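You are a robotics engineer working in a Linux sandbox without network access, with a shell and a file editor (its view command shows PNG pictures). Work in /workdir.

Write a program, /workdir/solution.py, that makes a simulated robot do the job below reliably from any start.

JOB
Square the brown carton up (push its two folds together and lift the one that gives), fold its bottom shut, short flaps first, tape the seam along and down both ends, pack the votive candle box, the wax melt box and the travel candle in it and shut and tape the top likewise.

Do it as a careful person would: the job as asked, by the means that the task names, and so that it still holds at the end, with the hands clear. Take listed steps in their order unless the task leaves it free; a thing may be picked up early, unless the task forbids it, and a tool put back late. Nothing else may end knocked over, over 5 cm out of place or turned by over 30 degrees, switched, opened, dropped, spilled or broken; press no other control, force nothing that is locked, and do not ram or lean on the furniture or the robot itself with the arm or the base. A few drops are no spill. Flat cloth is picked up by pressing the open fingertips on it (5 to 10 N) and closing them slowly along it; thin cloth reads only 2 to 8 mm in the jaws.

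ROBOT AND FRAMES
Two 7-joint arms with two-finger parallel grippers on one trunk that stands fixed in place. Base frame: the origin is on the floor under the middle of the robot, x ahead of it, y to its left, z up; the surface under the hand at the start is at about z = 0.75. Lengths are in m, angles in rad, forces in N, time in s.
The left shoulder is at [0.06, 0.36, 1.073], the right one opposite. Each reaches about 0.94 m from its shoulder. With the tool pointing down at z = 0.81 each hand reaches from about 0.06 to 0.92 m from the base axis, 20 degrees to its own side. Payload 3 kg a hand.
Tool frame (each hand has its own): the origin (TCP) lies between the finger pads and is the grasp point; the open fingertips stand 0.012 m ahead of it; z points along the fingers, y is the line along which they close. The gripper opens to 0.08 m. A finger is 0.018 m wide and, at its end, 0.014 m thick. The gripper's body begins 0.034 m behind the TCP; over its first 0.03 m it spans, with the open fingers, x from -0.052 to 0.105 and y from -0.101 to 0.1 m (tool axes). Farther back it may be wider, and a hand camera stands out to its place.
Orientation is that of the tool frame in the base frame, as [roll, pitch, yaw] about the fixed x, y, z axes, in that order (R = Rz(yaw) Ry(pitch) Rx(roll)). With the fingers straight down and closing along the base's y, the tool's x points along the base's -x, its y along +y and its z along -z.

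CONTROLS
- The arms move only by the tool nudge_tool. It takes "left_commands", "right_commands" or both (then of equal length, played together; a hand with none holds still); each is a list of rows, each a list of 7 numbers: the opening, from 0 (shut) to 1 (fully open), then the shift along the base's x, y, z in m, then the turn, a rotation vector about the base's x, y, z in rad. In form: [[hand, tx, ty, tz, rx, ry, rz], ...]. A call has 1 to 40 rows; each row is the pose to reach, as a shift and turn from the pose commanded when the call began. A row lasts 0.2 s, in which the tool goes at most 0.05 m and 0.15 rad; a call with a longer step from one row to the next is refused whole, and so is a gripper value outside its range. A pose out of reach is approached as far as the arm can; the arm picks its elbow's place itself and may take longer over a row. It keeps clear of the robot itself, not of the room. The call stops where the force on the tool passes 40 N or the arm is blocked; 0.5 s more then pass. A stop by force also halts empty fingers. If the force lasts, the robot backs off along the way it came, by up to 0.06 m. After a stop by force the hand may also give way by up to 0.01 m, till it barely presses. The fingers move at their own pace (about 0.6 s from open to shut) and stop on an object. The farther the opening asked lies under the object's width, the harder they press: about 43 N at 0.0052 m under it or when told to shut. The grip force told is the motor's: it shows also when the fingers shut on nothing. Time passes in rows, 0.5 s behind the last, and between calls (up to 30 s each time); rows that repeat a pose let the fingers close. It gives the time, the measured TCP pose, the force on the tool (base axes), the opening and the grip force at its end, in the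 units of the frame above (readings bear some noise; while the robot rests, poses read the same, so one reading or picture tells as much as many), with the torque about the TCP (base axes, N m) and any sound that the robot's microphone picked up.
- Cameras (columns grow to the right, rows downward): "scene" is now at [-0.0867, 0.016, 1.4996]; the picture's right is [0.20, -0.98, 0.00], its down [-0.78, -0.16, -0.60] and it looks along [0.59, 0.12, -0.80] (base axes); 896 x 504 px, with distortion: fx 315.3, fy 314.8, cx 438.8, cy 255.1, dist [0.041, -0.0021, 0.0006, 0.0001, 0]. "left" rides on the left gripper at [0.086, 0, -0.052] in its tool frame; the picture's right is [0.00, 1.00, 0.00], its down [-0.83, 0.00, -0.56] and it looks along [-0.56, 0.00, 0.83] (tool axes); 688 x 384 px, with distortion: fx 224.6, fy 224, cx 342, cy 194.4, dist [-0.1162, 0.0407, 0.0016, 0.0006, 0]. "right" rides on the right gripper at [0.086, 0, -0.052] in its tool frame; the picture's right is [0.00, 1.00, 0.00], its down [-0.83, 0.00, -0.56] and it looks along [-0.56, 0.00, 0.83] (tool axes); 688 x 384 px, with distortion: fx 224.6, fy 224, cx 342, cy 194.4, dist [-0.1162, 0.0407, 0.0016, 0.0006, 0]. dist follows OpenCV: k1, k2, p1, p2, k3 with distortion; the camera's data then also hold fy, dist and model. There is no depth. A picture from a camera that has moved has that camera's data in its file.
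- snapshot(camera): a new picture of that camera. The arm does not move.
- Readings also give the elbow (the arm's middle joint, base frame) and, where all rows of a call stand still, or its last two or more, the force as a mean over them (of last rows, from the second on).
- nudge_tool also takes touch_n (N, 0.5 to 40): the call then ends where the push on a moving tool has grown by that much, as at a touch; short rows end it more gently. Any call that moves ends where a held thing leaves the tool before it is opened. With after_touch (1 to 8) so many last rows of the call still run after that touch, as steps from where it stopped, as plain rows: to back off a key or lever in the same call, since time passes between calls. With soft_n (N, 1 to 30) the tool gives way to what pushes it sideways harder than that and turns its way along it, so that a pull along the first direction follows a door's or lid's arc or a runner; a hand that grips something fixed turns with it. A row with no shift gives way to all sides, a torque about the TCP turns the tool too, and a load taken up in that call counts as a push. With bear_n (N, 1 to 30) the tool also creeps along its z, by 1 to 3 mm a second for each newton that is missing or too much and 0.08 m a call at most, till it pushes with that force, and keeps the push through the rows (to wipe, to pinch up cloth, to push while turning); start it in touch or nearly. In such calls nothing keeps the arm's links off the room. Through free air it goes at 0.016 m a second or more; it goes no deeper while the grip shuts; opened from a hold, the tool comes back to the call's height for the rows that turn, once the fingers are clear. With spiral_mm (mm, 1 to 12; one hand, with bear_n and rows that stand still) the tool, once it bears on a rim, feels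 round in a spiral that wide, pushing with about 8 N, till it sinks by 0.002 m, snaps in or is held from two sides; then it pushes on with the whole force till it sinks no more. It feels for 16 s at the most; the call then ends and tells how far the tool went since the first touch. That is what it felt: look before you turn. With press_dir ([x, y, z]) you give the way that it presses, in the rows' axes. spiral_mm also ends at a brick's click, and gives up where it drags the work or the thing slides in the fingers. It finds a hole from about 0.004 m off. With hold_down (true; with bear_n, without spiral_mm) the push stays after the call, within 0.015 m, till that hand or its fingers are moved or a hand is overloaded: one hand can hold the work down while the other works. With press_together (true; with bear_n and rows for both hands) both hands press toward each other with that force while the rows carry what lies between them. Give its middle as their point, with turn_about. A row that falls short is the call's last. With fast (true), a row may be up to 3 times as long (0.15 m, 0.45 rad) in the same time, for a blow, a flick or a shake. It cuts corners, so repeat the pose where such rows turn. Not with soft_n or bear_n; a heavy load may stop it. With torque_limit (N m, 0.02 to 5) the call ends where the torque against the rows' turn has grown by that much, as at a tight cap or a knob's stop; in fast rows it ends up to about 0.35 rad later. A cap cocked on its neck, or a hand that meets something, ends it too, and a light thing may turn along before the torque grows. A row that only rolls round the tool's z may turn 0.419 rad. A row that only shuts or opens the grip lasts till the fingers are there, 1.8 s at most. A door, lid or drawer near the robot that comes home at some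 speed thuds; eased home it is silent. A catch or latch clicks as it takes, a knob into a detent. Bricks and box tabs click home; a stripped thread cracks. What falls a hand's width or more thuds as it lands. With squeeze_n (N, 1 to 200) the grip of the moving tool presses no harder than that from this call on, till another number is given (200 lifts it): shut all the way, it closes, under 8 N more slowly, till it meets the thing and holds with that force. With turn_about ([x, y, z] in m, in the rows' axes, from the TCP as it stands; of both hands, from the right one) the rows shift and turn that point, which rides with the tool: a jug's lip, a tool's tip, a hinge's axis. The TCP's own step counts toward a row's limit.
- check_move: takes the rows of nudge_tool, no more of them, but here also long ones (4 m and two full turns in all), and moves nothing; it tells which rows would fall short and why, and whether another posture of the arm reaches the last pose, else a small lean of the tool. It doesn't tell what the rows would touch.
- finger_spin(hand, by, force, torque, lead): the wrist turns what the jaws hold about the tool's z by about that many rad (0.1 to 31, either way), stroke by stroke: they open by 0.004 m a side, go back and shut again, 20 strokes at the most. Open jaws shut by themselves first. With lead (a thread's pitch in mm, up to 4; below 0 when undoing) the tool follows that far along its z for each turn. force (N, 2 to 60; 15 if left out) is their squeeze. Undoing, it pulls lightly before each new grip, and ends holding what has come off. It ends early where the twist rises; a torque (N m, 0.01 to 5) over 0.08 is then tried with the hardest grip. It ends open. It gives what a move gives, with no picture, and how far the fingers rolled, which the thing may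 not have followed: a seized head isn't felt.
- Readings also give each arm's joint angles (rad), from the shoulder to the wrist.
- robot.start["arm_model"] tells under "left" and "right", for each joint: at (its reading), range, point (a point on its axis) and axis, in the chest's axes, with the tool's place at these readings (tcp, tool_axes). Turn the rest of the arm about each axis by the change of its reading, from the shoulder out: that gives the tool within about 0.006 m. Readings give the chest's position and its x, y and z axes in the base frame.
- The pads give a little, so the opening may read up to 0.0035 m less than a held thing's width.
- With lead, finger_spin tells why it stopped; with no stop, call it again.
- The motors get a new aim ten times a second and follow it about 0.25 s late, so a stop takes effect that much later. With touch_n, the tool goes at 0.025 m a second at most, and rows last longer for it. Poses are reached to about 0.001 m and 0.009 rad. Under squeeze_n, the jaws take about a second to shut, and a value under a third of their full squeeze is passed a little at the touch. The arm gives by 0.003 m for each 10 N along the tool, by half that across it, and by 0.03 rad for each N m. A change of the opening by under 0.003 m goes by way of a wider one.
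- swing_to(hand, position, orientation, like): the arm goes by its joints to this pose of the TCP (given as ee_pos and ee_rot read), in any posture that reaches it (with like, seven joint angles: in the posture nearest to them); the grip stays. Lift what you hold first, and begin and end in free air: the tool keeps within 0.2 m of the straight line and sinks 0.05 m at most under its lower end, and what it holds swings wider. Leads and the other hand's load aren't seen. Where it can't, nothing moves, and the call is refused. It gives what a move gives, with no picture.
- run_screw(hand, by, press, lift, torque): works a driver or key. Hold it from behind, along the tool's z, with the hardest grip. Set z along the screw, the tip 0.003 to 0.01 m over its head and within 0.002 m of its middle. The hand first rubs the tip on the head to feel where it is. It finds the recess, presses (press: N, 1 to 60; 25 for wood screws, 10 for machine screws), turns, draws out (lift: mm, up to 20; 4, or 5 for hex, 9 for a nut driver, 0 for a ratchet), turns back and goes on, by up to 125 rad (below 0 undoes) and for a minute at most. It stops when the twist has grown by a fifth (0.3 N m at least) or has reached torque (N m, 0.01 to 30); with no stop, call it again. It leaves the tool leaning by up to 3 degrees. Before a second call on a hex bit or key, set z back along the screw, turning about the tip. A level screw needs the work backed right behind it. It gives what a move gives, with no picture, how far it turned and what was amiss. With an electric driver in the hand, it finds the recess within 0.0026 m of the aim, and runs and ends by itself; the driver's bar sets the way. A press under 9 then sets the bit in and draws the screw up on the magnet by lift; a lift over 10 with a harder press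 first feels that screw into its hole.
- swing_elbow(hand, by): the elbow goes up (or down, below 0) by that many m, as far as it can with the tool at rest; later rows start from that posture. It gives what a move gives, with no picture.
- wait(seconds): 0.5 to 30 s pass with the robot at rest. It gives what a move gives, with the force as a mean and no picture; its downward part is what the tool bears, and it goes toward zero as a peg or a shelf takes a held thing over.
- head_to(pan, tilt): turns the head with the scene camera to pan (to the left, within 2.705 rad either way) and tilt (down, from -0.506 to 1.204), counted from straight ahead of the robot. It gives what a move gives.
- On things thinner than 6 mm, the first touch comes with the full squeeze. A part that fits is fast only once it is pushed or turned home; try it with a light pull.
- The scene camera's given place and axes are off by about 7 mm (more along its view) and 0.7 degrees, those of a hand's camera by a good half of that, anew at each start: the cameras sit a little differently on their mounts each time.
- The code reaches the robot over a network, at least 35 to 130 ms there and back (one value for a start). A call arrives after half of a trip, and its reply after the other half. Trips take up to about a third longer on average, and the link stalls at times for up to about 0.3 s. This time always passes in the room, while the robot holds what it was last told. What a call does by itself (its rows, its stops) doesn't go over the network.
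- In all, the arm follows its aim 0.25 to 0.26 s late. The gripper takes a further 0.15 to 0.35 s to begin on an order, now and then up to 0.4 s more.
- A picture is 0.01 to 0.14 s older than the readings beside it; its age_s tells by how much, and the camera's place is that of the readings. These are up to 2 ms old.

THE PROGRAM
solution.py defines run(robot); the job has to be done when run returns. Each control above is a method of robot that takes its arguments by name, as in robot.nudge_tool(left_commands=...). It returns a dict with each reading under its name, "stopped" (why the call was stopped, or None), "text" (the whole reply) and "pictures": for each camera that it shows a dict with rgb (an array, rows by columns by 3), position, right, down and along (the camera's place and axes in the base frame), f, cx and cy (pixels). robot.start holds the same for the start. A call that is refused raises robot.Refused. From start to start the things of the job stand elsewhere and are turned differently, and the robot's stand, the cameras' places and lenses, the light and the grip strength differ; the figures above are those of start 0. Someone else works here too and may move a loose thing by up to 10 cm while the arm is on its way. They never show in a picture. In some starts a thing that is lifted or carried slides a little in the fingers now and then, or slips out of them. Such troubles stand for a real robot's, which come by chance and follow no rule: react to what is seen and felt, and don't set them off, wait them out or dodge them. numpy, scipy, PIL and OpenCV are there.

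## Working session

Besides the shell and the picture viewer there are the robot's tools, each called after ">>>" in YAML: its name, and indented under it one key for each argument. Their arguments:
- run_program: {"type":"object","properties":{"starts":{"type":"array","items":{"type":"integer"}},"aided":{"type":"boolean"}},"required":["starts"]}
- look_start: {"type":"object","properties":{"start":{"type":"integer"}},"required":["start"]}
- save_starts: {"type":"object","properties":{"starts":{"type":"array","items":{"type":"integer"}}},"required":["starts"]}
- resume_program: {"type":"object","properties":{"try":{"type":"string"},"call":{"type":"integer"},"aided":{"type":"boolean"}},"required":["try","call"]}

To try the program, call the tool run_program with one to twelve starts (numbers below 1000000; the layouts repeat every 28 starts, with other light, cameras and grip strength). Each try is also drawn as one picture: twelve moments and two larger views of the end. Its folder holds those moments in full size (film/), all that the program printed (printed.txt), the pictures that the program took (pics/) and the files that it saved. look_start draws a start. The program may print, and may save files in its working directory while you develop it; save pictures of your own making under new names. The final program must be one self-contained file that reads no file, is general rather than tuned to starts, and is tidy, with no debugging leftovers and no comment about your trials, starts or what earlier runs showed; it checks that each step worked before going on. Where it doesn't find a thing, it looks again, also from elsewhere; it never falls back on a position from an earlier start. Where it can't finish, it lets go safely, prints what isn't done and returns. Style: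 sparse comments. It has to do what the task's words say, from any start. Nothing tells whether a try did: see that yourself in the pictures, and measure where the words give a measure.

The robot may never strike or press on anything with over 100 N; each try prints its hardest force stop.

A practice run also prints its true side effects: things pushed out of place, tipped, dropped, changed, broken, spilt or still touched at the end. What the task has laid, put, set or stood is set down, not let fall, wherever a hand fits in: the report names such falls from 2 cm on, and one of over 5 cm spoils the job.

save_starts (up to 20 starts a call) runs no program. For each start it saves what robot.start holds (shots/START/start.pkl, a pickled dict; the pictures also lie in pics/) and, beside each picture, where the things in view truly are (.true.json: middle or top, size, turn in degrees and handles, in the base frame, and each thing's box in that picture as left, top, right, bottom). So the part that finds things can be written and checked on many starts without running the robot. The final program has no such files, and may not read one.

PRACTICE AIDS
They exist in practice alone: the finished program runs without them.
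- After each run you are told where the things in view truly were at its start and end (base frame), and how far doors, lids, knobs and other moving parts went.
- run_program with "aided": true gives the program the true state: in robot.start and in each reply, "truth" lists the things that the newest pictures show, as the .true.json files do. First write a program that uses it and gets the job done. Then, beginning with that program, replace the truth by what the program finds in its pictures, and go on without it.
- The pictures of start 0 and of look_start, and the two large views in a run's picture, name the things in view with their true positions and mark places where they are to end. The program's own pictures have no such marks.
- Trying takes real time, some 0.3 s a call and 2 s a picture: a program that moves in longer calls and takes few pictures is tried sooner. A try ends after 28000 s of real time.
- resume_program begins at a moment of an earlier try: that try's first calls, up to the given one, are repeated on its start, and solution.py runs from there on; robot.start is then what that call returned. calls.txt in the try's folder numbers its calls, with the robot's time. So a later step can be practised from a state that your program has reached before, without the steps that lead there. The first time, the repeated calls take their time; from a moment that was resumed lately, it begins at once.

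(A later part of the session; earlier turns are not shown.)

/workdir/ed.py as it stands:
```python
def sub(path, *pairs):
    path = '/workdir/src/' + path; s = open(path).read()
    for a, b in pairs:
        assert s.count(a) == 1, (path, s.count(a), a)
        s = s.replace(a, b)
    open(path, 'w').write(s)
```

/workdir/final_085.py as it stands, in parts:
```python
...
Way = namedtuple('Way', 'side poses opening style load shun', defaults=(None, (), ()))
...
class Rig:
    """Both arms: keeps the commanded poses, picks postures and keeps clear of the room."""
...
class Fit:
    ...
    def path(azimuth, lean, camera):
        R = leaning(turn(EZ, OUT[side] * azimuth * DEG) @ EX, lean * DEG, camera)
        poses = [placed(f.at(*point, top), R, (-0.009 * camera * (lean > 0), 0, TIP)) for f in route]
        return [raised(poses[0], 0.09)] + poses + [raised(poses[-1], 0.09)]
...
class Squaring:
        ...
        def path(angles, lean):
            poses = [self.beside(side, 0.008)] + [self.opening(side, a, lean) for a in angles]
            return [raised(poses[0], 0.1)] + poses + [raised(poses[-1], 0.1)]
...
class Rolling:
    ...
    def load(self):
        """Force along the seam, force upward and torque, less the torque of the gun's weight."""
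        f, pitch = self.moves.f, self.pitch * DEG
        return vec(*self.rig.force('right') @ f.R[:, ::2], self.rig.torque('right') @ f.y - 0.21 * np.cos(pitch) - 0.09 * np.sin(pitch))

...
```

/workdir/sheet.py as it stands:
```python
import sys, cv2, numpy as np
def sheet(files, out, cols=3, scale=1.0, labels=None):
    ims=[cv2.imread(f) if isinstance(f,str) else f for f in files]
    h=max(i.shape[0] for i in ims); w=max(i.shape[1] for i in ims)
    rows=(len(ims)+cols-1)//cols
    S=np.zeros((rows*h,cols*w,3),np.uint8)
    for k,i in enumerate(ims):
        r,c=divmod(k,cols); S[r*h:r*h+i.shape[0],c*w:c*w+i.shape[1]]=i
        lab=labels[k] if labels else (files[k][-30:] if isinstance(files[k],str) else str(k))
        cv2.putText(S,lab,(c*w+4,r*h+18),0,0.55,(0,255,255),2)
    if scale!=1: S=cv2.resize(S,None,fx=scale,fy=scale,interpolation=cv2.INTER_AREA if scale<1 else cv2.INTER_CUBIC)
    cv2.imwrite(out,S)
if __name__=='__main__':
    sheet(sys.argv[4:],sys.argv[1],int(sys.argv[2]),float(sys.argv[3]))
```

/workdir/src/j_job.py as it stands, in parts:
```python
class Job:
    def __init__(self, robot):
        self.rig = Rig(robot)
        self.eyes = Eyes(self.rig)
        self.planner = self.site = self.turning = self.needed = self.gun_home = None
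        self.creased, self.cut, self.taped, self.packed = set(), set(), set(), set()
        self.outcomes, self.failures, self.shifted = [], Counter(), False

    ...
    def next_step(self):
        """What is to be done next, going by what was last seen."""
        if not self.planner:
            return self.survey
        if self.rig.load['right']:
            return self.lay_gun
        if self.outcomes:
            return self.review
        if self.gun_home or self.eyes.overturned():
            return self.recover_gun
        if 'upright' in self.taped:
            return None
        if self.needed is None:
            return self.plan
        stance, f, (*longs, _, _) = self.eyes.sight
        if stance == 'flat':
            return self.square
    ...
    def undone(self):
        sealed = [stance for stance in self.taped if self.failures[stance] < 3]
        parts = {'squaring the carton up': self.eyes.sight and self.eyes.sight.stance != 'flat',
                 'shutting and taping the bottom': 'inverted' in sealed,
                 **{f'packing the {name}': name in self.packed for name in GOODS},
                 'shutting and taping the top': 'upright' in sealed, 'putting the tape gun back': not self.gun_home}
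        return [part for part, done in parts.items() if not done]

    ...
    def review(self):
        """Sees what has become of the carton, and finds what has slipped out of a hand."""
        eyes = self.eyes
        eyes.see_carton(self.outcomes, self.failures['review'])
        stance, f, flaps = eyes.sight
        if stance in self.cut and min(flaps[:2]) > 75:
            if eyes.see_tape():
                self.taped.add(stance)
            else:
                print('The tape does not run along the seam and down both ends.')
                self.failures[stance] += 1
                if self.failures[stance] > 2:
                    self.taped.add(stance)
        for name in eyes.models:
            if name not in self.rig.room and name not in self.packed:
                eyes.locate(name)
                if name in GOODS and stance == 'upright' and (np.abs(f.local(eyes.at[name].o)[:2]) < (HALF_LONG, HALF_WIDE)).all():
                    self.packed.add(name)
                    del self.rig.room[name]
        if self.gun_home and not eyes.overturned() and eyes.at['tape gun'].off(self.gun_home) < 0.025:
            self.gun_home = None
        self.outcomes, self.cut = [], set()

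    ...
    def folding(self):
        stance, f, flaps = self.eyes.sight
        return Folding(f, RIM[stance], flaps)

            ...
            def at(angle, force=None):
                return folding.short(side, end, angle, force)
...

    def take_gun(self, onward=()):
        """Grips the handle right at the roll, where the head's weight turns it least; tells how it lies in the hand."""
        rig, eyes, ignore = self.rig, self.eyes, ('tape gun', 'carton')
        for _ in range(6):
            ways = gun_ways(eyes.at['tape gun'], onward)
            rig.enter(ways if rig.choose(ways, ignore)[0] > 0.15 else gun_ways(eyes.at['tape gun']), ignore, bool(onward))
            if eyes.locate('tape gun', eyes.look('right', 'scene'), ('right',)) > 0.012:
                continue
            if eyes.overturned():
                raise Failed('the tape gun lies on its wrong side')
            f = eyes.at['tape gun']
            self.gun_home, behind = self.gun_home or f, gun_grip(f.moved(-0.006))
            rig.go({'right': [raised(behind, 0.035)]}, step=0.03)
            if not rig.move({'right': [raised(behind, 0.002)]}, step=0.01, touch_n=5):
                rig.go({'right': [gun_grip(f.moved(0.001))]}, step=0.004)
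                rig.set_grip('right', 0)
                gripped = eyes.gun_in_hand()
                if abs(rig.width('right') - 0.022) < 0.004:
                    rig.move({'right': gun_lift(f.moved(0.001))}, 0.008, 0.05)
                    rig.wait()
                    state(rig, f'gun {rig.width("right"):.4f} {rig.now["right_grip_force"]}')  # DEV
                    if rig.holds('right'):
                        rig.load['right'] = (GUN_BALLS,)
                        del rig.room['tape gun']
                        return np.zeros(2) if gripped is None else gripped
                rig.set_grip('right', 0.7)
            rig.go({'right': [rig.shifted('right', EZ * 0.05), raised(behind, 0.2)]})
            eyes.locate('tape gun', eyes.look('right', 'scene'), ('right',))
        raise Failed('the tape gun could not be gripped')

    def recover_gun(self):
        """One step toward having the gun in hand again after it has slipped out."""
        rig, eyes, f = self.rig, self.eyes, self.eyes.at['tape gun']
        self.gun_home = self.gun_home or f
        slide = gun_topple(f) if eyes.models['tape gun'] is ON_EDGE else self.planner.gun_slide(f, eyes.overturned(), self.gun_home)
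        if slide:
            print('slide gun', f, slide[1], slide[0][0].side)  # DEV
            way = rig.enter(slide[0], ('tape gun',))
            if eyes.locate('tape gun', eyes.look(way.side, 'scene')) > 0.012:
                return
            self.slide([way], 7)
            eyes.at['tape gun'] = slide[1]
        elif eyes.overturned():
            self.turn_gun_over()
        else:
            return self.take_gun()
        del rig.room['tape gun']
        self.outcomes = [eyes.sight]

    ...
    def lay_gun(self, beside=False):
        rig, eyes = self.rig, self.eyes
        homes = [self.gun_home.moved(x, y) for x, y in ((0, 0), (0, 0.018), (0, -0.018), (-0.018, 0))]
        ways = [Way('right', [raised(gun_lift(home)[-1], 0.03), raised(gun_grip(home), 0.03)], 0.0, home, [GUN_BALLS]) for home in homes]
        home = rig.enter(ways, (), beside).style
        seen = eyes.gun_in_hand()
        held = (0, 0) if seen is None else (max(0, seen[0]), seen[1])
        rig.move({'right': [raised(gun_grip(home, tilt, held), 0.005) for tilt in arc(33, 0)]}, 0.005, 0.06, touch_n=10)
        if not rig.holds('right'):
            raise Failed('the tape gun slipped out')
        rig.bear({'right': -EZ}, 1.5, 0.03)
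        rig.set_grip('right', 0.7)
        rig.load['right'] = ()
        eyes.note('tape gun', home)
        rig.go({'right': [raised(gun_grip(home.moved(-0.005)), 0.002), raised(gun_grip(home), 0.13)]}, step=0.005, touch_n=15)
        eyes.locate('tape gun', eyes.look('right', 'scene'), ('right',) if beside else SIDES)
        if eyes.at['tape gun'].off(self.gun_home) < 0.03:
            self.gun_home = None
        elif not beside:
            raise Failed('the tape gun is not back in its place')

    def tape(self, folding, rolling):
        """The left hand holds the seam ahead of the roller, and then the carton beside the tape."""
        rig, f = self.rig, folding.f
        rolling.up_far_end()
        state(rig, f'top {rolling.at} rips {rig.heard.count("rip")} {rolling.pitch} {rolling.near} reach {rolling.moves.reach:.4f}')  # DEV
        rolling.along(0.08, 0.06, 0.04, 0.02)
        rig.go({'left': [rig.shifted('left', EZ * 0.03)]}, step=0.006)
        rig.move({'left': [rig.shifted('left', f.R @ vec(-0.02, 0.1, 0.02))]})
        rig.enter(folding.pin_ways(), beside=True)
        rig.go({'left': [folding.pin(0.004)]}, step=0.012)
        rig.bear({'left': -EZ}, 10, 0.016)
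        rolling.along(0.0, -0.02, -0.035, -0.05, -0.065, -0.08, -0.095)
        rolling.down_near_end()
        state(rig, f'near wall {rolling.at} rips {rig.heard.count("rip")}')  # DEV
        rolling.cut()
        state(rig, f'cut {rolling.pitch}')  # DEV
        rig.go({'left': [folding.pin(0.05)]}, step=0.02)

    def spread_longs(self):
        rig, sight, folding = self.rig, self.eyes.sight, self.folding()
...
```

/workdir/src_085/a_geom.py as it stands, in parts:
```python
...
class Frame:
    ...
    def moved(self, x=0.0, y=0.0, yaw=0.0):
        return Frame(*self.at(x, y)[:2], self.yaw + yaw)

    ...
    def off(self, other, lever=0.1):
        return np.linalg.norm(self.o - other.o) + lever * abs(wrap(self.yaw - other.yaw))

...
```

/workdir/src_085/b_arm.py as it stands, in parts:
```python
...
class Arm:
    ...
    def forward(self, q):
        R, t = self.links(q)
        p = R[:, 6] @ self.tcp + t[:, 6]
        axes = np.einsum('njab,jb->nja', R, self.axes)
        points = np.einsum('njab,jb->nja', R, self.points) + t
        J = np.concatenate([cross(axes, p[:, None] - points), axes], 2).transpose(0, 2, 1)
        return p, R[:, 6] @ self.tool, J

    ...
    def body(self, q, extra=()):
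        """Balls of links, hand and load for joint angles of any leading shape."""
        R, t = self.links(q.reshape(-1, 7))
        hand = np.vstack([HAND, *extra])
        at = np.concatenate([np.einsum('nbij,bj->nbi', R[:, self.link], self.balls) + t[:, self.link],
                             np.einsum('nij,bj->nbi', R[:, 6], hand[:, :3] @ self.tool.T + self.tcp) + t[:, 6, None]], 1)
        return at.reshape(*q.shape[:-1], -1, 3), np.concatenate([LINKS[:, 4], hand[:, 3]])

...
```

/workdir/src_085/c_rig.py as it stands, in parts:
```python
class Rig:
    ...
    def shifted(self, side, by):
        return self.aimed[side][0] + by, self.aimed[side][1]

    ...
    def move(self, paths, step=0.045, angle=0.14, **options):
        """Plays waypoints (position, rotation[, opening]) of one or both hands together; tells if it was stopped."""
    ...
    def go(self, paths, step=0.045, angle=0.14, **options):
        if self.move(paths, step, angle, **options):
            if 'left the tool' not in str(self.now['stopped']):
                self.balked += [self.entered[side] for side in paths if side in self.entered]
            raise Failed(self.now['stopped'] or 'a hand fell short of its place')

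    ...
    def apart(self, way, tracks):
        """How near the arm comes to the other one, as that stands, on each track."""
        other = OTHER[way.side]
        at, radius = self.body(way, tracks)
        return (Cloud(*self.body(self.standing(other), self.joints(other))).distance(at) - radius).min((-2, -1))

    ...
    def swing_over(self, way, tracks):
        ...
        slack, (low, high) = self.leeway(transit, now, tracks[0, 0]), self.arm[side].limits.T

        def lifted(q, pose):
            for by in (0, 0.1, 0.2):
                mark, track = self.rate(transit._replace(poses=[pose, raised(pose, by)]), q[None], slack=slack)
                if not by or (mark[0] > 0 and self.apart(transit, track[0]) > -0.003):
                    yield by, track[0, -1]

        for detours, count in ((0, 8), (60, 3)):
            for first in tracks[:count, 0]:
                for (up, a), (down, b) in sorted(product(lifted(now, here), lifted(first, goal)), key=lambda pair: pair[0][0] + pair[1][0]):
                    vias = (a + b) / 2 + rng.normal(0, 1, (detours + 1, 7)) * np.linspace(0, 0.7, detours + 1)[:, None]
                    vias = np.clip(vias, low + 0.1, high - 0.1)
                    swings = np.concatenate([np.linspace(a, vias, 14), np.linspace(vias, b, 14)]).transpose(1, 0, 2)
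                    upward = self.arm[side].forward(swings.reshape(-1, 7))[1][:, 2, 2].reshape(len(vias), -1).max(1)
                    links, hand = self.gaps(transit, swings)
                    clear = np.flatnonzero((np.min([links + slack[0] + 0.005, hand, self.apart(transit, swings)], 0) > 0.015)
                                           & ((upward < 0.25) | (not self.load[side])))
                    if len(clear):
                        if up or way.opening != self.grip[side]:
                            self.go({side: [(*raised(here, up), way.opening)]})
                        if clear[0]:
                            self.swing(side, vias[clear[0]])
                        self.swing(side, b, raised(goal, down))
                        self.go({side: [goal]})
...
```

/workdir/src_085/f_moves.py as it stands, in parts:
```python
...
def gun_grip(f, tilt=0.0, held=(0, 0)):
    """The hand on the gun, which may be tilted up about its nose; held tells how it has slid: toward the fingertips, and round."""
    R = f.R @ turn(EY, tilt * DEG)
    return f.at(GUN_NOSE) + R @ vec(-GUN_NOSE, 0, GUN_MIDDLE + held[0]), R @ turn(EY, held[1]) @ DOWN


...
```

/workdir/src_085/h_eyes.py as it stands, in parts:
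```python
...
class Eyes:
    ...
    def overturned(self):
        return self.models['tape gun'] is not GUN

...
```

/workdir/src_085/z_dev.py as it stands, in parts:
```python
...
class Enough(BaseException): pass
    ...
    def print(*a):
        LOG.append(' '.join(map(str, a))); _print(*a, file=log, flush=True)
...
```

>>> resume_program:
  try: "085_start122"
  call: 259

```text
start 122: the program ran to its end; ended at 389 s after 3 calls; force stops 1, the hardest at 49 N; side effects: pa gun is still touched; picture: runs/087_start122/film.png
truly, at the start (base frame, m): brown carton middle [0.469, 0.281, 0.752], turned -89.0 degrees; votive candle box middle [0.482, 0.477, 0.77], turned 93.0 degrees; brown carton inside top [0.427, 0.28, 0.823], turned -89.0 degrees; wax melt box middle [0.411, 0.637, 0.764], turned 116.0 degrees; travel candle middle [0.563, 0.586, 0.77], turned 147.0 degrees; brown carton back top flap middle [0.556, 0.142, 0.761], turned to 0.0 degrees (shut 90.0, open 0.0); red tape gun middle [0.444, -0.112, 0.779], turned -3.0 degrees; brown carton back wall middle [0.472, 0.141, 0.761], turned to 178.0 degrees (shut 90.0, open 0.0); carton leaflet middle [0.7, 0.195, 0.883], turned -88.0 degrees; brown carton right bottom flap middle [0.392, 0.109, 0.754], turned to -0.0 degrees (shut 90.0, open 0.0); brown carton back bottom flap middle [0.388, 0.139, 0.761], turned to 0.0 degrees (shut 90.0, open 0.0); brown carton left wall middle [0.469, 0.311, 0.758], turned to 2.0 degrees (shut 90.0, open 0.0); brown carton front top flap middle [0.553, 0.282, 0.752], turned to 0.0 degrees (shut 90.0, open 0.0); brown carton left bottom flap middle [0.389, 0.31, 0.758], turned to 0.0 degrees (shut 90.0, open 0.0); brown carton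 left top flap middle [0.549, 0.312, 0.758], turned to 0.0 degrees (shut 90.0, open 0.0); brown carton front bottom flap middle [0.386, 0.279, 0.752], turned to 0.0 degrees (shut 90.0, open 0.0)
truly, at the end (base frame, m): brown carton middle [0.426, 0.177, 0.869], turned -179.0 degrees; votive candle box middle [0.523, 0.481, 0.77], turned 94.0 degrees; brown carton inside top [0.427, 0.105, 0.911], turned -179.0 degrees; wax melt box middle [0.411, 0.637, 0.764], turned 116.0 degrees; red tape gun middle [0.398, 0.117, 1.104], turned 19.0 degrees; brown carton front bottom flap middle [0.427, 0.141, 0.917], turned to 90.2 degrees (shut 90.0, open 0.0); brown carton back bottom flap middle [0.421, 0.069, 0.917], turned to 90.1 degrees (shut 90.0, open 0.0); brown carton right bottom flap middle [0.358, 0.103, 0.913], turned to 89.9 degrees (shut 90.0, open 0.0); brown carton left wall middle [0.526, 0.107, 0.869], turned to 87.3 degrees (shut 90.0, open 0.0); brown carton back wall middle [0.422, 0.033, 0.869], turned to 92.7 degrees (shut 90.0, open 0.0); brown carton right wall middle [0.322, 0.103, 0.869], turned to 87.3 degrees (shut 90.0, open 0.0); brown carton front top flap middle [0.426, 0.176, 0.785], turned to 1.4 degrees (shut 90.0, open 0.0); brown carton left top flap middle [0.526, 0.107, 0.789], turned to -0.0 degrees (shut 90.0, open 0.0); brown carton back top flap middle [0.422, 0.034, 0.785], turned to 0.6 degrees (shut 90.0, open 0.0); brown carton right top flap middle [0.322, 0.104, 0.789], turned to -0.0 degrees (shut 90.0, open 0.0); carton leaflet middle [0.7, 0.195, 0.883], turned -88.0 degrees
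truly, parts that move: brown carton back top flap turns from 90 (shut) to 0 (open) degrees: 0 at the start, 0 to 1.6 on the way, 0.6 at the end; brown carton back wall turns from 90 (shut) to 0 (open) degrees: 178 at the start, 45 to 178 on the way, 92.7 at the end; brown carton right bottom flap turns from 90 (shut) to 0 (open) degrees: -0 at the start, -0 to 105 on the way, 89.9 at the end; brown carton back bottom flap turns from 90 (shut) to 0 (open) degrees: 0 at the start, -1.7 to 90.4 on the way, 90.1 at the end; brown carton left wall turns from 90 (shut) to 0 (open) degrees: 2 at the start, 2 to 135 on the way, 87.3 at the end; brown carton front top flap turns from 90 (shut) to 0 (open) degrees: 0 at the start, 0 to 1.6 on the way, 1.4 at the end; brown carton left bottom flap turns from 90 (shut) to 0 (open) degrees: 0 at the start, 0 to 104.4 on the way, 89.9 at the end; brown carton left top flap turns from 90 (shut) to 0 (open) degrees: 0 at the start, 0 to 0 on the way, -0 at the end
stopped (left hand): the force on the tool passed its limit at 49 N (the readings are from after the stop); the commanded pose is now the measured one
t: 388.4
left_ee_pos: [0.4615, 0.1705, 0.9795]
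left_ee_rot: [3.084, 0.77, 1.501]
left_contact_force: [1.2, 2.1, -5.8]
left_torque: [0.04, -0.34, -0.06]
left_grip_width: 0.0718
left_grip_force: 0.0
left_joint angles: [-0.874, -0.382, 1.065, 2.592, 1.328, 1.143, -2.311]
left_elbow: [0.062, 0.2528, 1.3809]
right_ee_pos: [0.3771, 0.1144, 1.1233]
right_ee_rot: [1.478, -0.53, -3.045]
right_contact_force: [-4.1, -2.4, 2.6]
right_torque: [-0.16, 0.34, -0.13]
right_grip_width: 0.0297
right_grip_force: 30.3
right_joint angles: [-1.011, 0.37, 1.834, 2.426, 2.058, 0.885, -0.579]
right_elbow: [0.1784, -0.3971, 1.3739]
chest position: [0.0001, -0.0002, 1.0731]
chest axes: [[1.0, 0.0, 0.0], [0.0, 1.0, 0.0003], [0.0, -0.0003, 1.0]]
head pan, tilt: [0.583, 0.827]
stops so far: 1, the hardest at 49 N
stopped (left hand): the force on the tool passed its limit at 49 N (the readings are from after the stop); the commanded pose is now the measured one
```

```bash
cd /workdir && ls runs/087_start122/film runs/087_start122/pics | tr '\n' ' '; python sheet.py v/a.png 3 0.7 $(ls runs/087_start122/film/* | tail -3) $(ls runs/087_start122/pics/*.png | tail -3); cat src/i_roll.py; sed -n '/^class Taping/,/^class [A-S]\|^def /p' src/f_moves.py; grep -n "def pin" -A8 src/f_moves.py
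```

```text
runs/087_start122/film: 00_0s.png 01_42s.png 02_69s.png 03_88s.png 04_111s.png 05_132s.png 06_166s.png 07_197s.png 08_246s.png 09_289s.png 10_358s.png 11_389s.png  runs/087_start122/pics: 297_scene.json 297_scene.png 298_left.json 298_left.png 299_right.json 299_right.png 

class Rolling:
    """Guides the gun's roller over the carton by feel. Tape sticks only where it is pressed firmly, and on the end walls
    that pries a weak grip open; so there the hand is twisted about its grip, which leaves the gun where it is."""

    UP, ON = vec(0, 1), vec(-1, 0)

    def __init__(self, rig, moves, far, near):
        rig.wait()
        self.rig, self.moves, self.near = rig, moves, near
        self.at, self.pitch, self.twist = vec(moves.END + 0.012, moves.top + 0.05), far, 0.0
        self.rest, self.width, rig.heard = self.load(), rig.width('right'), ''

    def go(self, by=0.0, pitch=None, step=0.004):
        self.at, self.pitch = self.at + by, pitch or self.pitch
        p, R = self.moves.pose(*self.at, self.pitch)
        self.rig.go({'right': [(p, turn(self.moves.f.y, self.twist * DEG) @ R)]}, step, 12 * step)
        self.note()  # DEV

    def note(self):  # DEV
        if FINE[0]: state(self.rig, f'   {(self.at * 1000).round(1)} p{self.pitch:.0f} tw{self.twist:.1f} N{self.felt(self.ON):.1f},{self.felt(-self.UP):.1f} w{(self.rig.width("right") - self.width) * 1000:.1f} r{self.rig.heard.count("rip")}')  # DEV

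    def load(self):
        """Force along the seam, force upward and torque, less the torque of the gun's weight."""
        f, pitch = self.moves.f, self.pitch * DEG
        return vec(*self.rig.force('right') @ f.R[:, ::2], self.rig.torque('right') @ f.y - 0.21 * np.cos(pitch) - 0.09 * np.sin(pitch))

    def felt(self, way):
        """How hard the roller presses one way; the torque is the finer reading."""
        x, z = (self.moves.f.o - self.moves.pose(0, 0, self.pitch)[0]) @ self.moves.f.R[:, ::2]
        return -way @ np.linalg.lstsq([[1, 0], [0, 1], [20 * z, -20 * x]], (self.load() - self.rest) * (1, 1, 20), rcond=None)[0]

    def meet(self, way, force, give):
        for _ in range(14):
            missing = force - self.felt(way)
            if missing < 0.2 * force:
                return
            self.go(way * min(missing * give, 0.003))
        raise Failed('the roller did not meet the carton')

    def wring(self, way, force):
        while self.felt(way) < force and abs(self.twist) < 17:
            self.twist -= way[0] * (2.0 if self.rig.width('right') > self.width + 0.0004 else 1.0)
            self.go()

    def roll_on_wall(self, way, force, height):
        self.meet(way, 2.0, 0.0013)
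        self.wring(way, force)
        for rise in np.diff(np.linspace(self.at[1], height, 6)):
            self.go(self.UP * rise)
            self.wring(way, force)

    def round_edge(self, way, force, aside, mark):
        """Steps one way as far as a mark, and aside wherever the edge stands against that."""
        for _ in range(40):
            if self.felt(way) > force:
                self.go(aside * 0.002)
            elif (mark - self.at) @ way > 0:
                self.go(way * 0.0025)
            else:
                return
        raise Failed('the roller did not get round the edge')

    def up_far_end(self):
        moves = self.moves
        for force in 4.6, 5.2, 5.7:
            self.go(vec(moves.END + 0.012 - self.at[0], 0))
            self.go(vec(0, moves.low - self.at[1]), step=0.015)
            self.roll_on_wall(self.ON, force, moves.top - 0.002)
            self.twist = 0.0
            self.go()
            if 'rip' in self.rig.heard:
                return self.onto_top()
        raise Failed('the tape did not take')

    def onto_top(self):
        """Where the roller meets the top tells how far the gun has slid out of the hand."""
        self.round_edge(self.ON, 2.2, self.UP, self.at + self.ON * 0.021)
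        self.meet(-self.UP, 9.0, 0.0003)
        slid = self.at[1] + 0.0025 - self.moves.top - ROLLER
        self.moves.reach += slid
        self.at += slid * vec(np.cos(self.pitch * DEG), -np.sin(self.pitch * DEG))

    def along(self, *xs):
        for x in xs:
            self.go(vec(x - self.at[0], 0), np.interp(x, [-0.08, -0.03, 0.05], [self.near, 70, self.moves.TOP]))
            self.go(self.UP * np.clip((self.felt(-self.UP) - 9) * 0.0003, -0.002, 0.003))

    def down_near_end(self):
        top = self.at[1]
        self.round_edge(-self.UP, 3.0, self.ON, self.at - self.UP * 0.02)
        self.roll_on_wall(-self.ON, 5.0, top - ROLLER - self.moves.TAIL)

    def cut(self):
        for pitch in range(47, 70, 3):
            self.go(self.ON * (blade_lead(pitch) - blade_lead(self.pitch)), pitch, 0.005)
            self.wring(-self.ON, 5.0)
            if 'snap' in self.rig.heard:
                self.twist = 0.0
                self.go(self.ON * 0.02, step=0.005)
                return self.go(self.UP * 0.1, step=0.02)
        raise Failed('the tape was not cut')
class Taping:
    """Poses of the hand for the gun's roller: up the far end, along the seam and down the near end."""

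    TAIL, TOP, CUT = 0.052, 85, 64
    END = HALF_LONG + 0.006 + ROLLER

    def __init__(self, f, rim):
        self.f, self.top, self.reach = f, rim + CARD / 2, 0.168
        self.low = self.top - self.TAIL

    def pose(self, x, z, pitch):
        G = self.f.R @ turn(EY, pitch * DEG) @ turn(EX, np.pi / 2)
        return self.f.at(x, 0, z) + G @ vec(-self.reach, 0.031, 0), G @ DOWN

    def ways(self):
        def path(far, near):
            end, top = self.END, self.top + ROLLER
            return [self.pose(end + 0.012, top + 0.04, far), self.pose(end + 0.012, self.low, far), self.pose(end, top, far),
                    self.pose(0.02, top, self.TOP), self.pose(-end, top, near + 4), self.pose(-end, self.low, near),
                    self.pose(-end - blade_lead(self.CUT), self.low, self.CUT), self.pose(-end - 0.02, top + 0.04, self.CUT)]
        return [Way('right', path(*style), 0.0, style, [GUN_BALLS]) for style in ((98, 38), (91, 38), (91, 43))]


def closing_moves(f):
106:def pinch_ways(carton, end, rim):
107-    """A hand pinches one of the upright long flaps and carries the carton by it; a quarter turn may go either way round."""
108-    def path(start, edge, flip):
109-        def pose(f, z):
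110-            return placed(f.at(0, edge * HALF_WIDE, rim + FLAP + z), f.R @ turn(EZ, flip) @ DOWN)
111-        carry = [pose(start.toward(end, share), -0.011) for share in np.linspace(0, 1, 7)]
112-        return [pose(start, 0.03), pose(start, -0.025)] + carry + [pose(end, -0.025), pose(end, 0.03)]
113-    starts = [f for f in (carton.moved(yaw=np.pi), carton) if abs(wrap(f.yaw - end.yaw)) < 2]
114-    return [Way(side, path(start, edge, flip), 0.5) for side in SIDES[::-1] for edge in (-1, 1) for flip in (0, np.pi) for start in starts]
--
190:    def pin(self, lift=0.0):
191-        return placed(self.f.at(0.03, 0.06, self.rim + CARD / 2 + lift), leaning(self.f.y, 45 * DEG), (0.009, 0, TIP))
192-
193:    def pin_ways(self):
194-        return [Way('left', [self.pin(0.04), self.pin()], 0.9)]
195-
196-    def wing(self, side, angle, face, gap=0.0):
197-        out = OUT[side] * self.f.y
198-        return Flap(self.f, self.rim, out, (0, 0)).face(angle, leaning(out, (35 if face > 0 else 20) * DEG), gap, face)
199-
200-    def spread_ways(self, side):
201-        return [Way(side, [raised(self.wing(side, 0, -1, 0.01), 0.05)] + [self.wing(side, a, -1) for a in (0, -45, -95)], 0.0)]
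```

View /workdir/v/a.png

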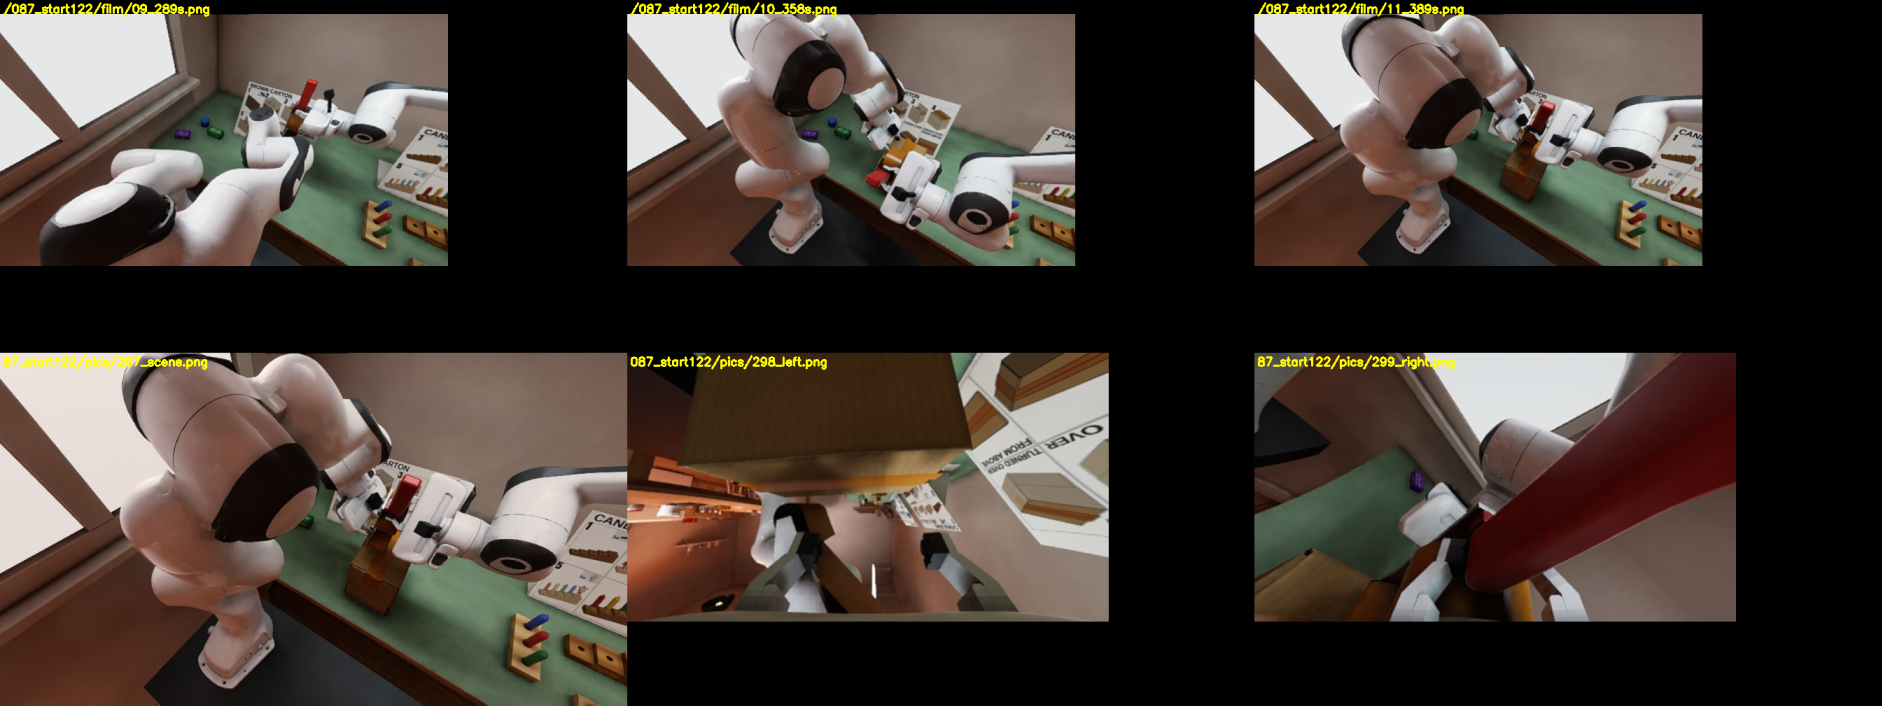

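```bash
cd /workdir && grep -n "GUN_BALLS =" -A3 src/*.py; grep -n "def finger_balls" -A5 src/*.py; ls shots | head -30 | tr '\n' ' '; cp final_085.py /tmp/sol85.py; cat > t20.py <<'EOF'
import sys,pickle,numpy as np
sys.path.insert(0,'/tmp')
import sol85 as S
class R: pass
r=R(); r.start=pickle.load(open('shots/10/start.pkl','rb'))
rig=S.Rig(r)
ql=np.array([-0.874, -0.382, 1.065, 2.592, 1.328, 1.143, -2.311]); qr=np.array([-1.011, 0.37, 1.834, 2.426, 2.058, 0.885, -0.579])
a,ra=rig.body(S.Way('left',None,0.9,None,()),ql); b,rb=rig.body(S.Way('right',None,0,None,(S.GUN_BALLS,)),qr)
D=np.linalg.norm(a[:,None]-b[None],axis=-1)-ra[:,None]-rb
i,j=np.unravel_index(D.argmin(),D.shape); print(D.min(),i,j,len(a),len(b),a[i],b[j], rig.arm['right'].forward(qr[None])[0])
EOF
python t20.py; cat src/b_arm.py | head -60
```

```text
src/b_arm.py:15:GUN_BALLS = np.array(
src/b_arm.py-16-    [(-0.065 + 0.028 * np.cos(a), 0.027 + 0.028 * np.sin(a), 0, 0.029) for a in np.arange(8) * np.pi / 4]
src/b_arm.py-17-    + lattice([0.107, 0.065], [0], [0], 0.018) + lattice([-0.165, -0.138], [-0.025], [-0.014, 0.014], 0.016))
src/b_arm.py-18-# Balls that cover the links: link, x, y (inward), z from the shoulder with all joints at zero, radius.
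src/b_arm.py:28:def finger_balls(opening):
src/b_arm.py-29-    half = opening * 0.04
src/b_arm.py-30-    return np.array(lattice([-0.002, 0.002], both(half + 0.007), [0.005, -0.004], 0.007)
src/b_arm.py-31-                    + lattice([0], both(half + 0.012), [-0.021], 0.012))
src/b_arm.py-32-
src/b_arm.py-33-
0 1 10 11 12 13 14 15 16 17 18 19 2 20 21 22 23 24 25 26 27 3 4 5 6 7 8 9 0.013342134626315939 30 61 48 62 [0.45891723 0.18320245 1.04376387] [0.48200947 0.14105347 1.0325899 ] [[0.37721219 0.11460049 1.12304856]]


def lattice(xs, ys, zs, radius):
    return [(x, y, z, radius) for x in xs for y in ys for z in zs]


# Balls (x, y, z, radius) that cover the hand, in the tool frame.
HAND = np.array(
    lattice([0], np.linspace(-0.082, 0.082, 7), [-0.056, -0.088], 0.023)
    + lattice([-0.036], [0], [-0.055, -0.07], 0.02)
    + lattice([0.092], [0], [-0.062], 0.026)
    + lattice([0.06], [0], [-0.09], 0.018)
    + lattice(both(0.008), [0.078], [-0.123], 0.02)
    + lattice([0], [0], [-0.135, -0.18], 0.05))
GUN_BALLS = np.array(
    [(-0.065 + 0.028 * np.cos(a), 0.027 + 0.028 * np.sin(a), 0, 0.029) for a in np.arange(8) * np.pi / 4]
    + lattice([0.107, 0.065], [0], [0], 0.018) + lattice([-0.165, -0.138], [-0.025], [-0.014, 0.014], 0.016))
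# Balls that cover the links: link, x, y (inward), z from the shoulder with all joints at zero, radius.
LINKS = np.array([
    (0, 0, 0, -0.14, 0.075), (0, 0, 0, 0, 0.085), (1, 0, 0, 0.1, 0.07), (2, 0, 0, 0.2, 0.07), (2, 0.03, 0, 0.28, 0.07),
    (2, 0.0825, 0.055, 0.316, 0.078), (2, 0.0825, -0.055, 0.316, 0.078),
    (3, 0.02, 0, 0.37, 0.07), (3, 0, 0, 0.44, 0.065), (4, 0, 0.01, 0.5, 0.062),
    (4, 0, 0.06, 0.56, 0.045), (4, 0, 0.085, 0.63, 0.04), (4, 0, 0.07, 0.7, 0.058),
    (5, 0, 0, 0.7, 0.055), (5, -0.088, 0, 0.665, 0.052), (5, -0.088, 0, 0.71, 0.052)])
HEAD = [Block(HOME, (-0.26, -0.14), both(0.025), (0, 0.7)), Block(HOME, (-0.22, -0.07), both(0.07), (0.7, 0.82))]


def finger_balls(opening):
    half = opening * 0.04
    return np.array(lattice([-0.002, 0.002], both(half + 0.007), [0.005, -0.004], 0.007)
                    + lattice([0], both(half + 0.012), [-0.021], 0.012))


def hand_balls(poses, *extra):
    """The balls of a hand along a path, in the room."""
    balls = np.vstack([HAND, *extra])
    return np.vstack([np.column_stack([p + balls[:, :3] @ R.T, balls[:, 3]]) for p, R in dense(poses)])


def hand_cloud(poses):
    balls = hand_balls(poses)
    return Cloud(balls[:, :3], balls[:, 3])


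def clearance(balls, blocks):
    return min([1.0] + [(block.distance(balls[:, :3]) - balls[:, 3]).min() for block in blocks])


class Arm:
    def __init__(self, side, model, chest):
        self.side, self.limits = side, np.array(model['range'], float)
        self.points = np.array(model['point'], float) + chest
        self.axes = np.array([unit(a) for a in model['axis']])
        self.cross = np.array([np.cross(np.eye(3), a) for a in self.axes])
        self.tcp = np.array(model['tcp'], float) + chest
        self.tool = Rotation.from_matrix(np.array(model['tool_axes']).T).as_matrix()
        self.zero = np.array(model['at'], float)
        R, t = self.links(np.zeros((1, 7)))
        link = LINKS[:, 0].astype(int)
        self.shoulder = vec(*self.points[0, :2], chest[2])
```

```bash
cd /workdir && python - <<'EOF'
from ed import sub
sub('c_rig.py', ("        for detours, count in ((0, 8), (60, 3)):", "        for berth, (detours, count) in product((0.03, 0) if self.load[side] else (0,), ((0, 8), (60, 3))):"),
("""                    clear = np.flatnonzero((np.min([links + slack[0] + 0.005, hand, self.apart(transit, swings)], 0) > 0.015)""",
"""                    clear = np.flatnonzero((np.min([links + slack[0] + 0.005, hand, self.apart(transit, swings) - berth], 0) > 0.015)"""))
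sub('j_job.py', ("""        rig.go({'left': [folding.pin(0.05)]}, step=0.02)
""", """        rig.go({'left': [folding.pin(0.05)]}, step=0.02)
        rig.move({'left': [rig.shifted('left', f.R @ vec(0, 0.05, 0.02))]})
"""))
EOF
awk '$4=="wait"{printf "%s:%s ",$1,$2}' runs/085_start120/calls.txt; echo; python pp.py 085_start120 1020 1200 | sed 's/runs.085_start120.pics.//g'
```

```text
48:87.6 151:264.9 156:272.7 480:755.4 491:773.4 511:804.6 548:872.6 553:879.7 697:1071.0 731:1122.8 758:1171.2 763:1179.6 899:1351.7 
722_right.png 723_scene.png 726_scene.png 727_left.png 728_right.png 730_right.png 732_right.png 746_scene.png 747_left.png 748_right.png 758_scene.png 759_left.png 765_scene.png 766_right.png 768_right.png 769_scene.png 774_right.png 781_right.png 787_right.png 794_right.png 795_scene.png 797_right.png 798_scene.png 803_right.png 810_right.png
```

```bash
cd /workdir && P=runs/085_start120/pics; python sheet.py v/a.png 3 0.75 $P/726_scene.png $P/727_left.png $P/728_right.png $P/730_right.png $P/732_right.png $P/748_right.png;  grep -n "^def tape_shade" -A22 src/e_things.py; awk '$1>=470 && $1<=560 || $1>=680 && $1<=735' runs/085_start120/calls.txt | awk '{printf "%s:%s:%s ", $1,$2,substr($4,1,2)}'
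```

```text
143:def tape_shade(views, frame, x, z):
144-    """How much more orange the middle of the carton is than its sides, at a place along the seam."""
145-    def orange(view, ys):
146-        return np.median(view.pick(view.tone, view.project(np.array([frame.at(x, y, z) for y in ys]))[0]) @ (1, -1, 0))
147-    return max(min(orange(view, side * vec(0.003, 0.006, 0.009)) - orange(view, side * vec(0.042, 0.05, 0.058)) for side in (1, -1))
148-               for view in views)
149-
150-
151-def find(views, model, places, yaws):
152-    return best_place(views, [(model.inside, model.sample(), 1)], places, yaws)
153-
154-
155-def likely_places(views, model, places, yaws):
156-    marks, found = search(views, [(model.inside, model.sample(), 1)], places, yaws), []
157-    while marks.max() > 0.38 and len(found) < 3:
158-        k, i = np.unravel_index(np.argmax(marks), marks.shape)
159-        found.append(Frame(*places[i, :2], yaws[k]))
160-        marks[:, np.linalg.norm(places - places[i], axis=1) < 0.06] = 0
161-    return found
162-
163-
164-def find_clutter(views, table, known):
165-    """Blocks over the parts of the table that something covers which is none of the known parts."""
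470:737.6:sn 471:741.4:nu 472:741.5:sn 473:741.7:sn 474:743.4:nu 475:745.4:nu 476:746.5:nu 477:748.4:nu 478:748.5:sn 479:754.3:nu 480:755.4:wa 481:757.7:sw 482:759.8:sw 483:761.2:nu 484:761.4:sn 485:763.9:sw 486:765.6:sw 487:767.1:sw 488:768.4:nu 489:768.6:sn 490:772.2:nu 491:773.4:wa 492:775.8:nu 493:776.9:nu 494:778.0:nu 495:780.0:nu 496:781.8:nu 497:785.2:sw 498:786.0:nu 499:786.2:sn 500:786.4:sn 501:786.5:sn 502:790.9:nu 503:791.0:sn 504:791.2:sn 505:792.9:nu 506:794.9:nu 507:795.9:nu 508:797.6:nu 509:797.8:sn 510:803.4:nu 511:804.6:wa 512:805.8:nu 513:806.0:sn 514:814.2:nu 515:815.1:nu 516:815.9:nu 517:816.8:nu 518:817.7:nu 519:819.5:nu 520:826.0:nu 521:826.1:sn 522:826.3:sn 523:830.3:nu 524:831.6:nu 525:832.8:nu 526:835.1:nu 527:838.2:nu 528:840.8:nu 529:844.6:nu 530:844.7:sn 531:845.1:sn 532:846.4:nu 533:848.2:nu 534:852.2:nu 535:853.6:nu 536:855.2:nu 537:855.4:sn 538:855.6:sn 539:859.3:nu 540:859.4:sn 541:859.6:sn 542:861.2:nu 543:863.2:nu 544:864.2:nu 545:865.5:nu 546:865.6:sn 547:871.4:nu 548:872.6:wa 549:874.9:sw 550:876.9:sw 551:878.2:nu 552:878.3:sn 553:879.7:wa 554:880.5:nu 555:882.6:nu 556:883.4:nu 557:884.3:nu 558:885.2:nu 559:886.0:nu 560:886.9:nu 680:1041.0:nu 681:1041.1:sn 682:1041.3:sn 683:1041.5:sn 684:1045.6:nu 685:1045.7:sn 686:1051.1:nu 687:1051.2:sn 688:1055.3:nu 689:1056.6:nu 690:1057.8:nu 691:1058.9:nu 692:1062.0:nu 693:1064.6:nu 694:1066.4:nu 695:1068.8:sw 696:1069.8:nu 697:1071.0:wa 698:1073.6:nu 699:1076.5:nu 700:1078.0:nu 701:1078.2:sn 702:1078.4:sn 703:1078.6:sn 704:1081.5:nu 705:1082.8:nu 706:1084.0:nu 707:1085.0:nu 708:1088.1:nu 709:1090.8:nu 710:1092.7:nu 711:1095.5:sw 712:1096.3:nu 713:1096.5:sn 714:1096.7:sn 715:1098.0:nu 716:1099.3:nu 717:1101.1:nu 718:1102.6:nu 719:1105.0:nu 720:1105.2:sn 721:1105.4:sn 722:1109.0:nu 723:1109.1:sn 724:1109.3:sn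 725:1110.9:nu 726:1112.8:nu 727:1113.9:nu 728:1115.8:nu 729:1116.0:sn 730:1121.6:nu 731:1122.8:wa 732:1125.6:sw 733:1127.8:sw 734:1129.2:nu 735:1129.3:sn 
```

View /workdir/v/a.png

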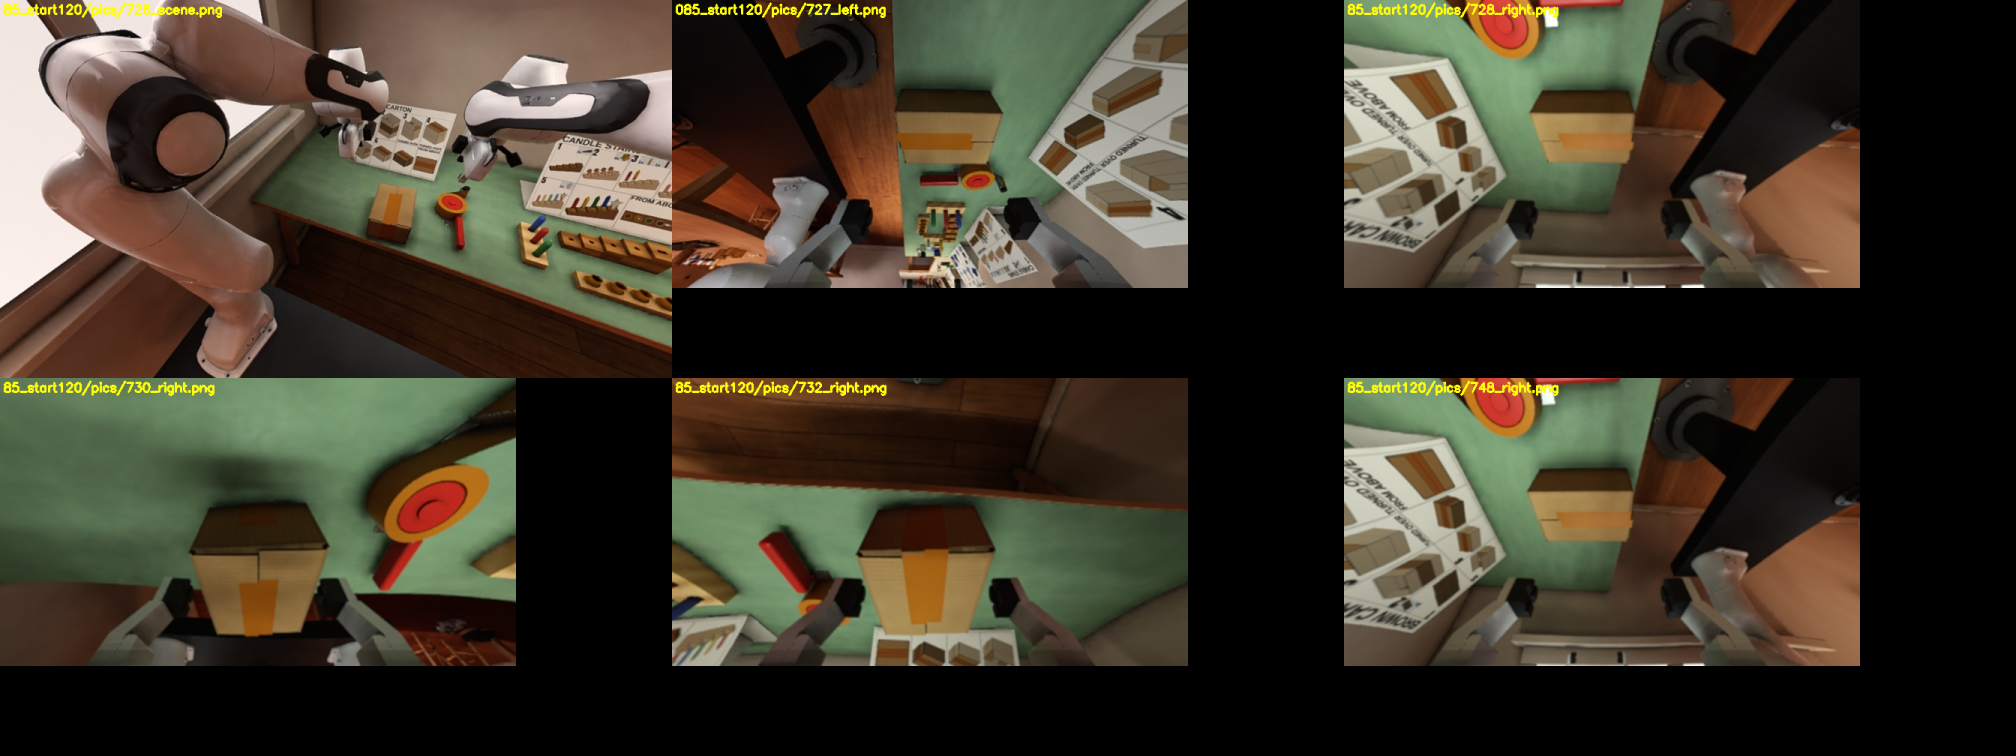

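```bash
cd /workdir && python - <<'EOF'
from ed import sub
sub('j_job.py',
("self.outcomes, self.failures, self.shifted = [], Counter(), False", "self.outcomes, self.failures, self.shifted, self.gun_out = [], Counter(), False, False"),
("        if self.gun_home or self.eyes.overturned():", "        if self.gun_out or self.eyes.overturned():"),
("'putting the tape gun back': not self.gun_home}", "'putting the tape gun back': not self.gun_out}"),
("""        if self.gun_home and not eyes.overturned() and eyes.at['tape gun'].off(self.gun_home) < 0.025:
            self.gun_home = None
""", """        if self.gun_out and not eyes.overturned() and eyes.at['tape gun'].off(self.gun_home) < 0.025:
            self.gun_out = False
"""),
("""    def take_gun(self, onward=()):""", '''    def borrow_gun(self):
        """Tells where the gun lies; that is its home, unless it has been dropped or put back there."""
        f = self.eyes.at['tape gun']
        if not self.gun_out and not (self.gun_home and f.off(self.gun_home) < 0.035):
            self.gun_home = f
        self.gun_out = True
        return f

    def take_gun(self, onward=()):'''),
("""            f = eyes.at['tape gun']
            self.gun_home, behind = self.gun_home or f, gun_grip(f.moved(-0.006))
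""", """            f = self.borrow_gun()
            behind = gun_grip(f.moved(-0.006))
"""),
("""        rig, eyes, f = self.rig, self.eyes, self.eyes.at['tape gun']
        self.gun_home = self.gun_home or f
""", """        rig, eyes, f = self.rig, self.eyes, self.borrow_gun()
"""),
("""        if eyes.at['tape gun'].off(self.gun_home) < 0.03:
            self.gun_home = None
        elif not beside:
""", """        self.gun_out = eyes.at['tape gun'].off(self.gun_home) > 0.03
        if self.gun_out and not beside:
"""))
EOF
grep -n "def off" -A3 src/a_geom.py; ./final.sh; grep -n "gun_home\|gun_out" solution.py; python -c "import solution"
```

```text
138:    def off(self, other, lever=0.1):
139-        return np.linalg.norm(self.o - other.o) + lever * abs(wrap(self.yaw - other.yaw))
140-
141-    def __repr__(self):  # DEV
2419 solution.py
1864:        self.planner = self.site = self.turning = self.needed = self.gun_home = None
1866:        self.outcomes, self.failures, self.shifted, self.gun_out = [], Counter(), False, False
1896:        if self.gun_out or self.eyes.overturned():
1936:                 'shutting and taping the top': 'upright' in sealed, 'putting the tape gun back': not self.gun_out}
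1988:        if self.gun_out and not eyes.overturned() and eyes.at['tape gun'].off(self.gun_home) < 0.025:
1989:            self.gun_out = False
2205:        if not self.gun_out and not (self.gun_home and f.off(self.gun_home) < 0.035):
2206:            self.gun_home = f
2207:        self.gun_out = True
2242:        slide = gun_topple(f) if eyes.models['tape gun'] is ON_EDGE else self.planner.gun_slide(f, eyes.overturned(), self.gun_home)
2279:        homes = [self.gun_home.moved(x, y) for x, y in ((0, 0), (0, 0.018), (0, -0.018), (-0.018, 0))]
2293:        self.gun_out = eyes.at['tape gun'].off(self.gun_home) > 0.03
2294:        if self.gun_out and not beside:
```

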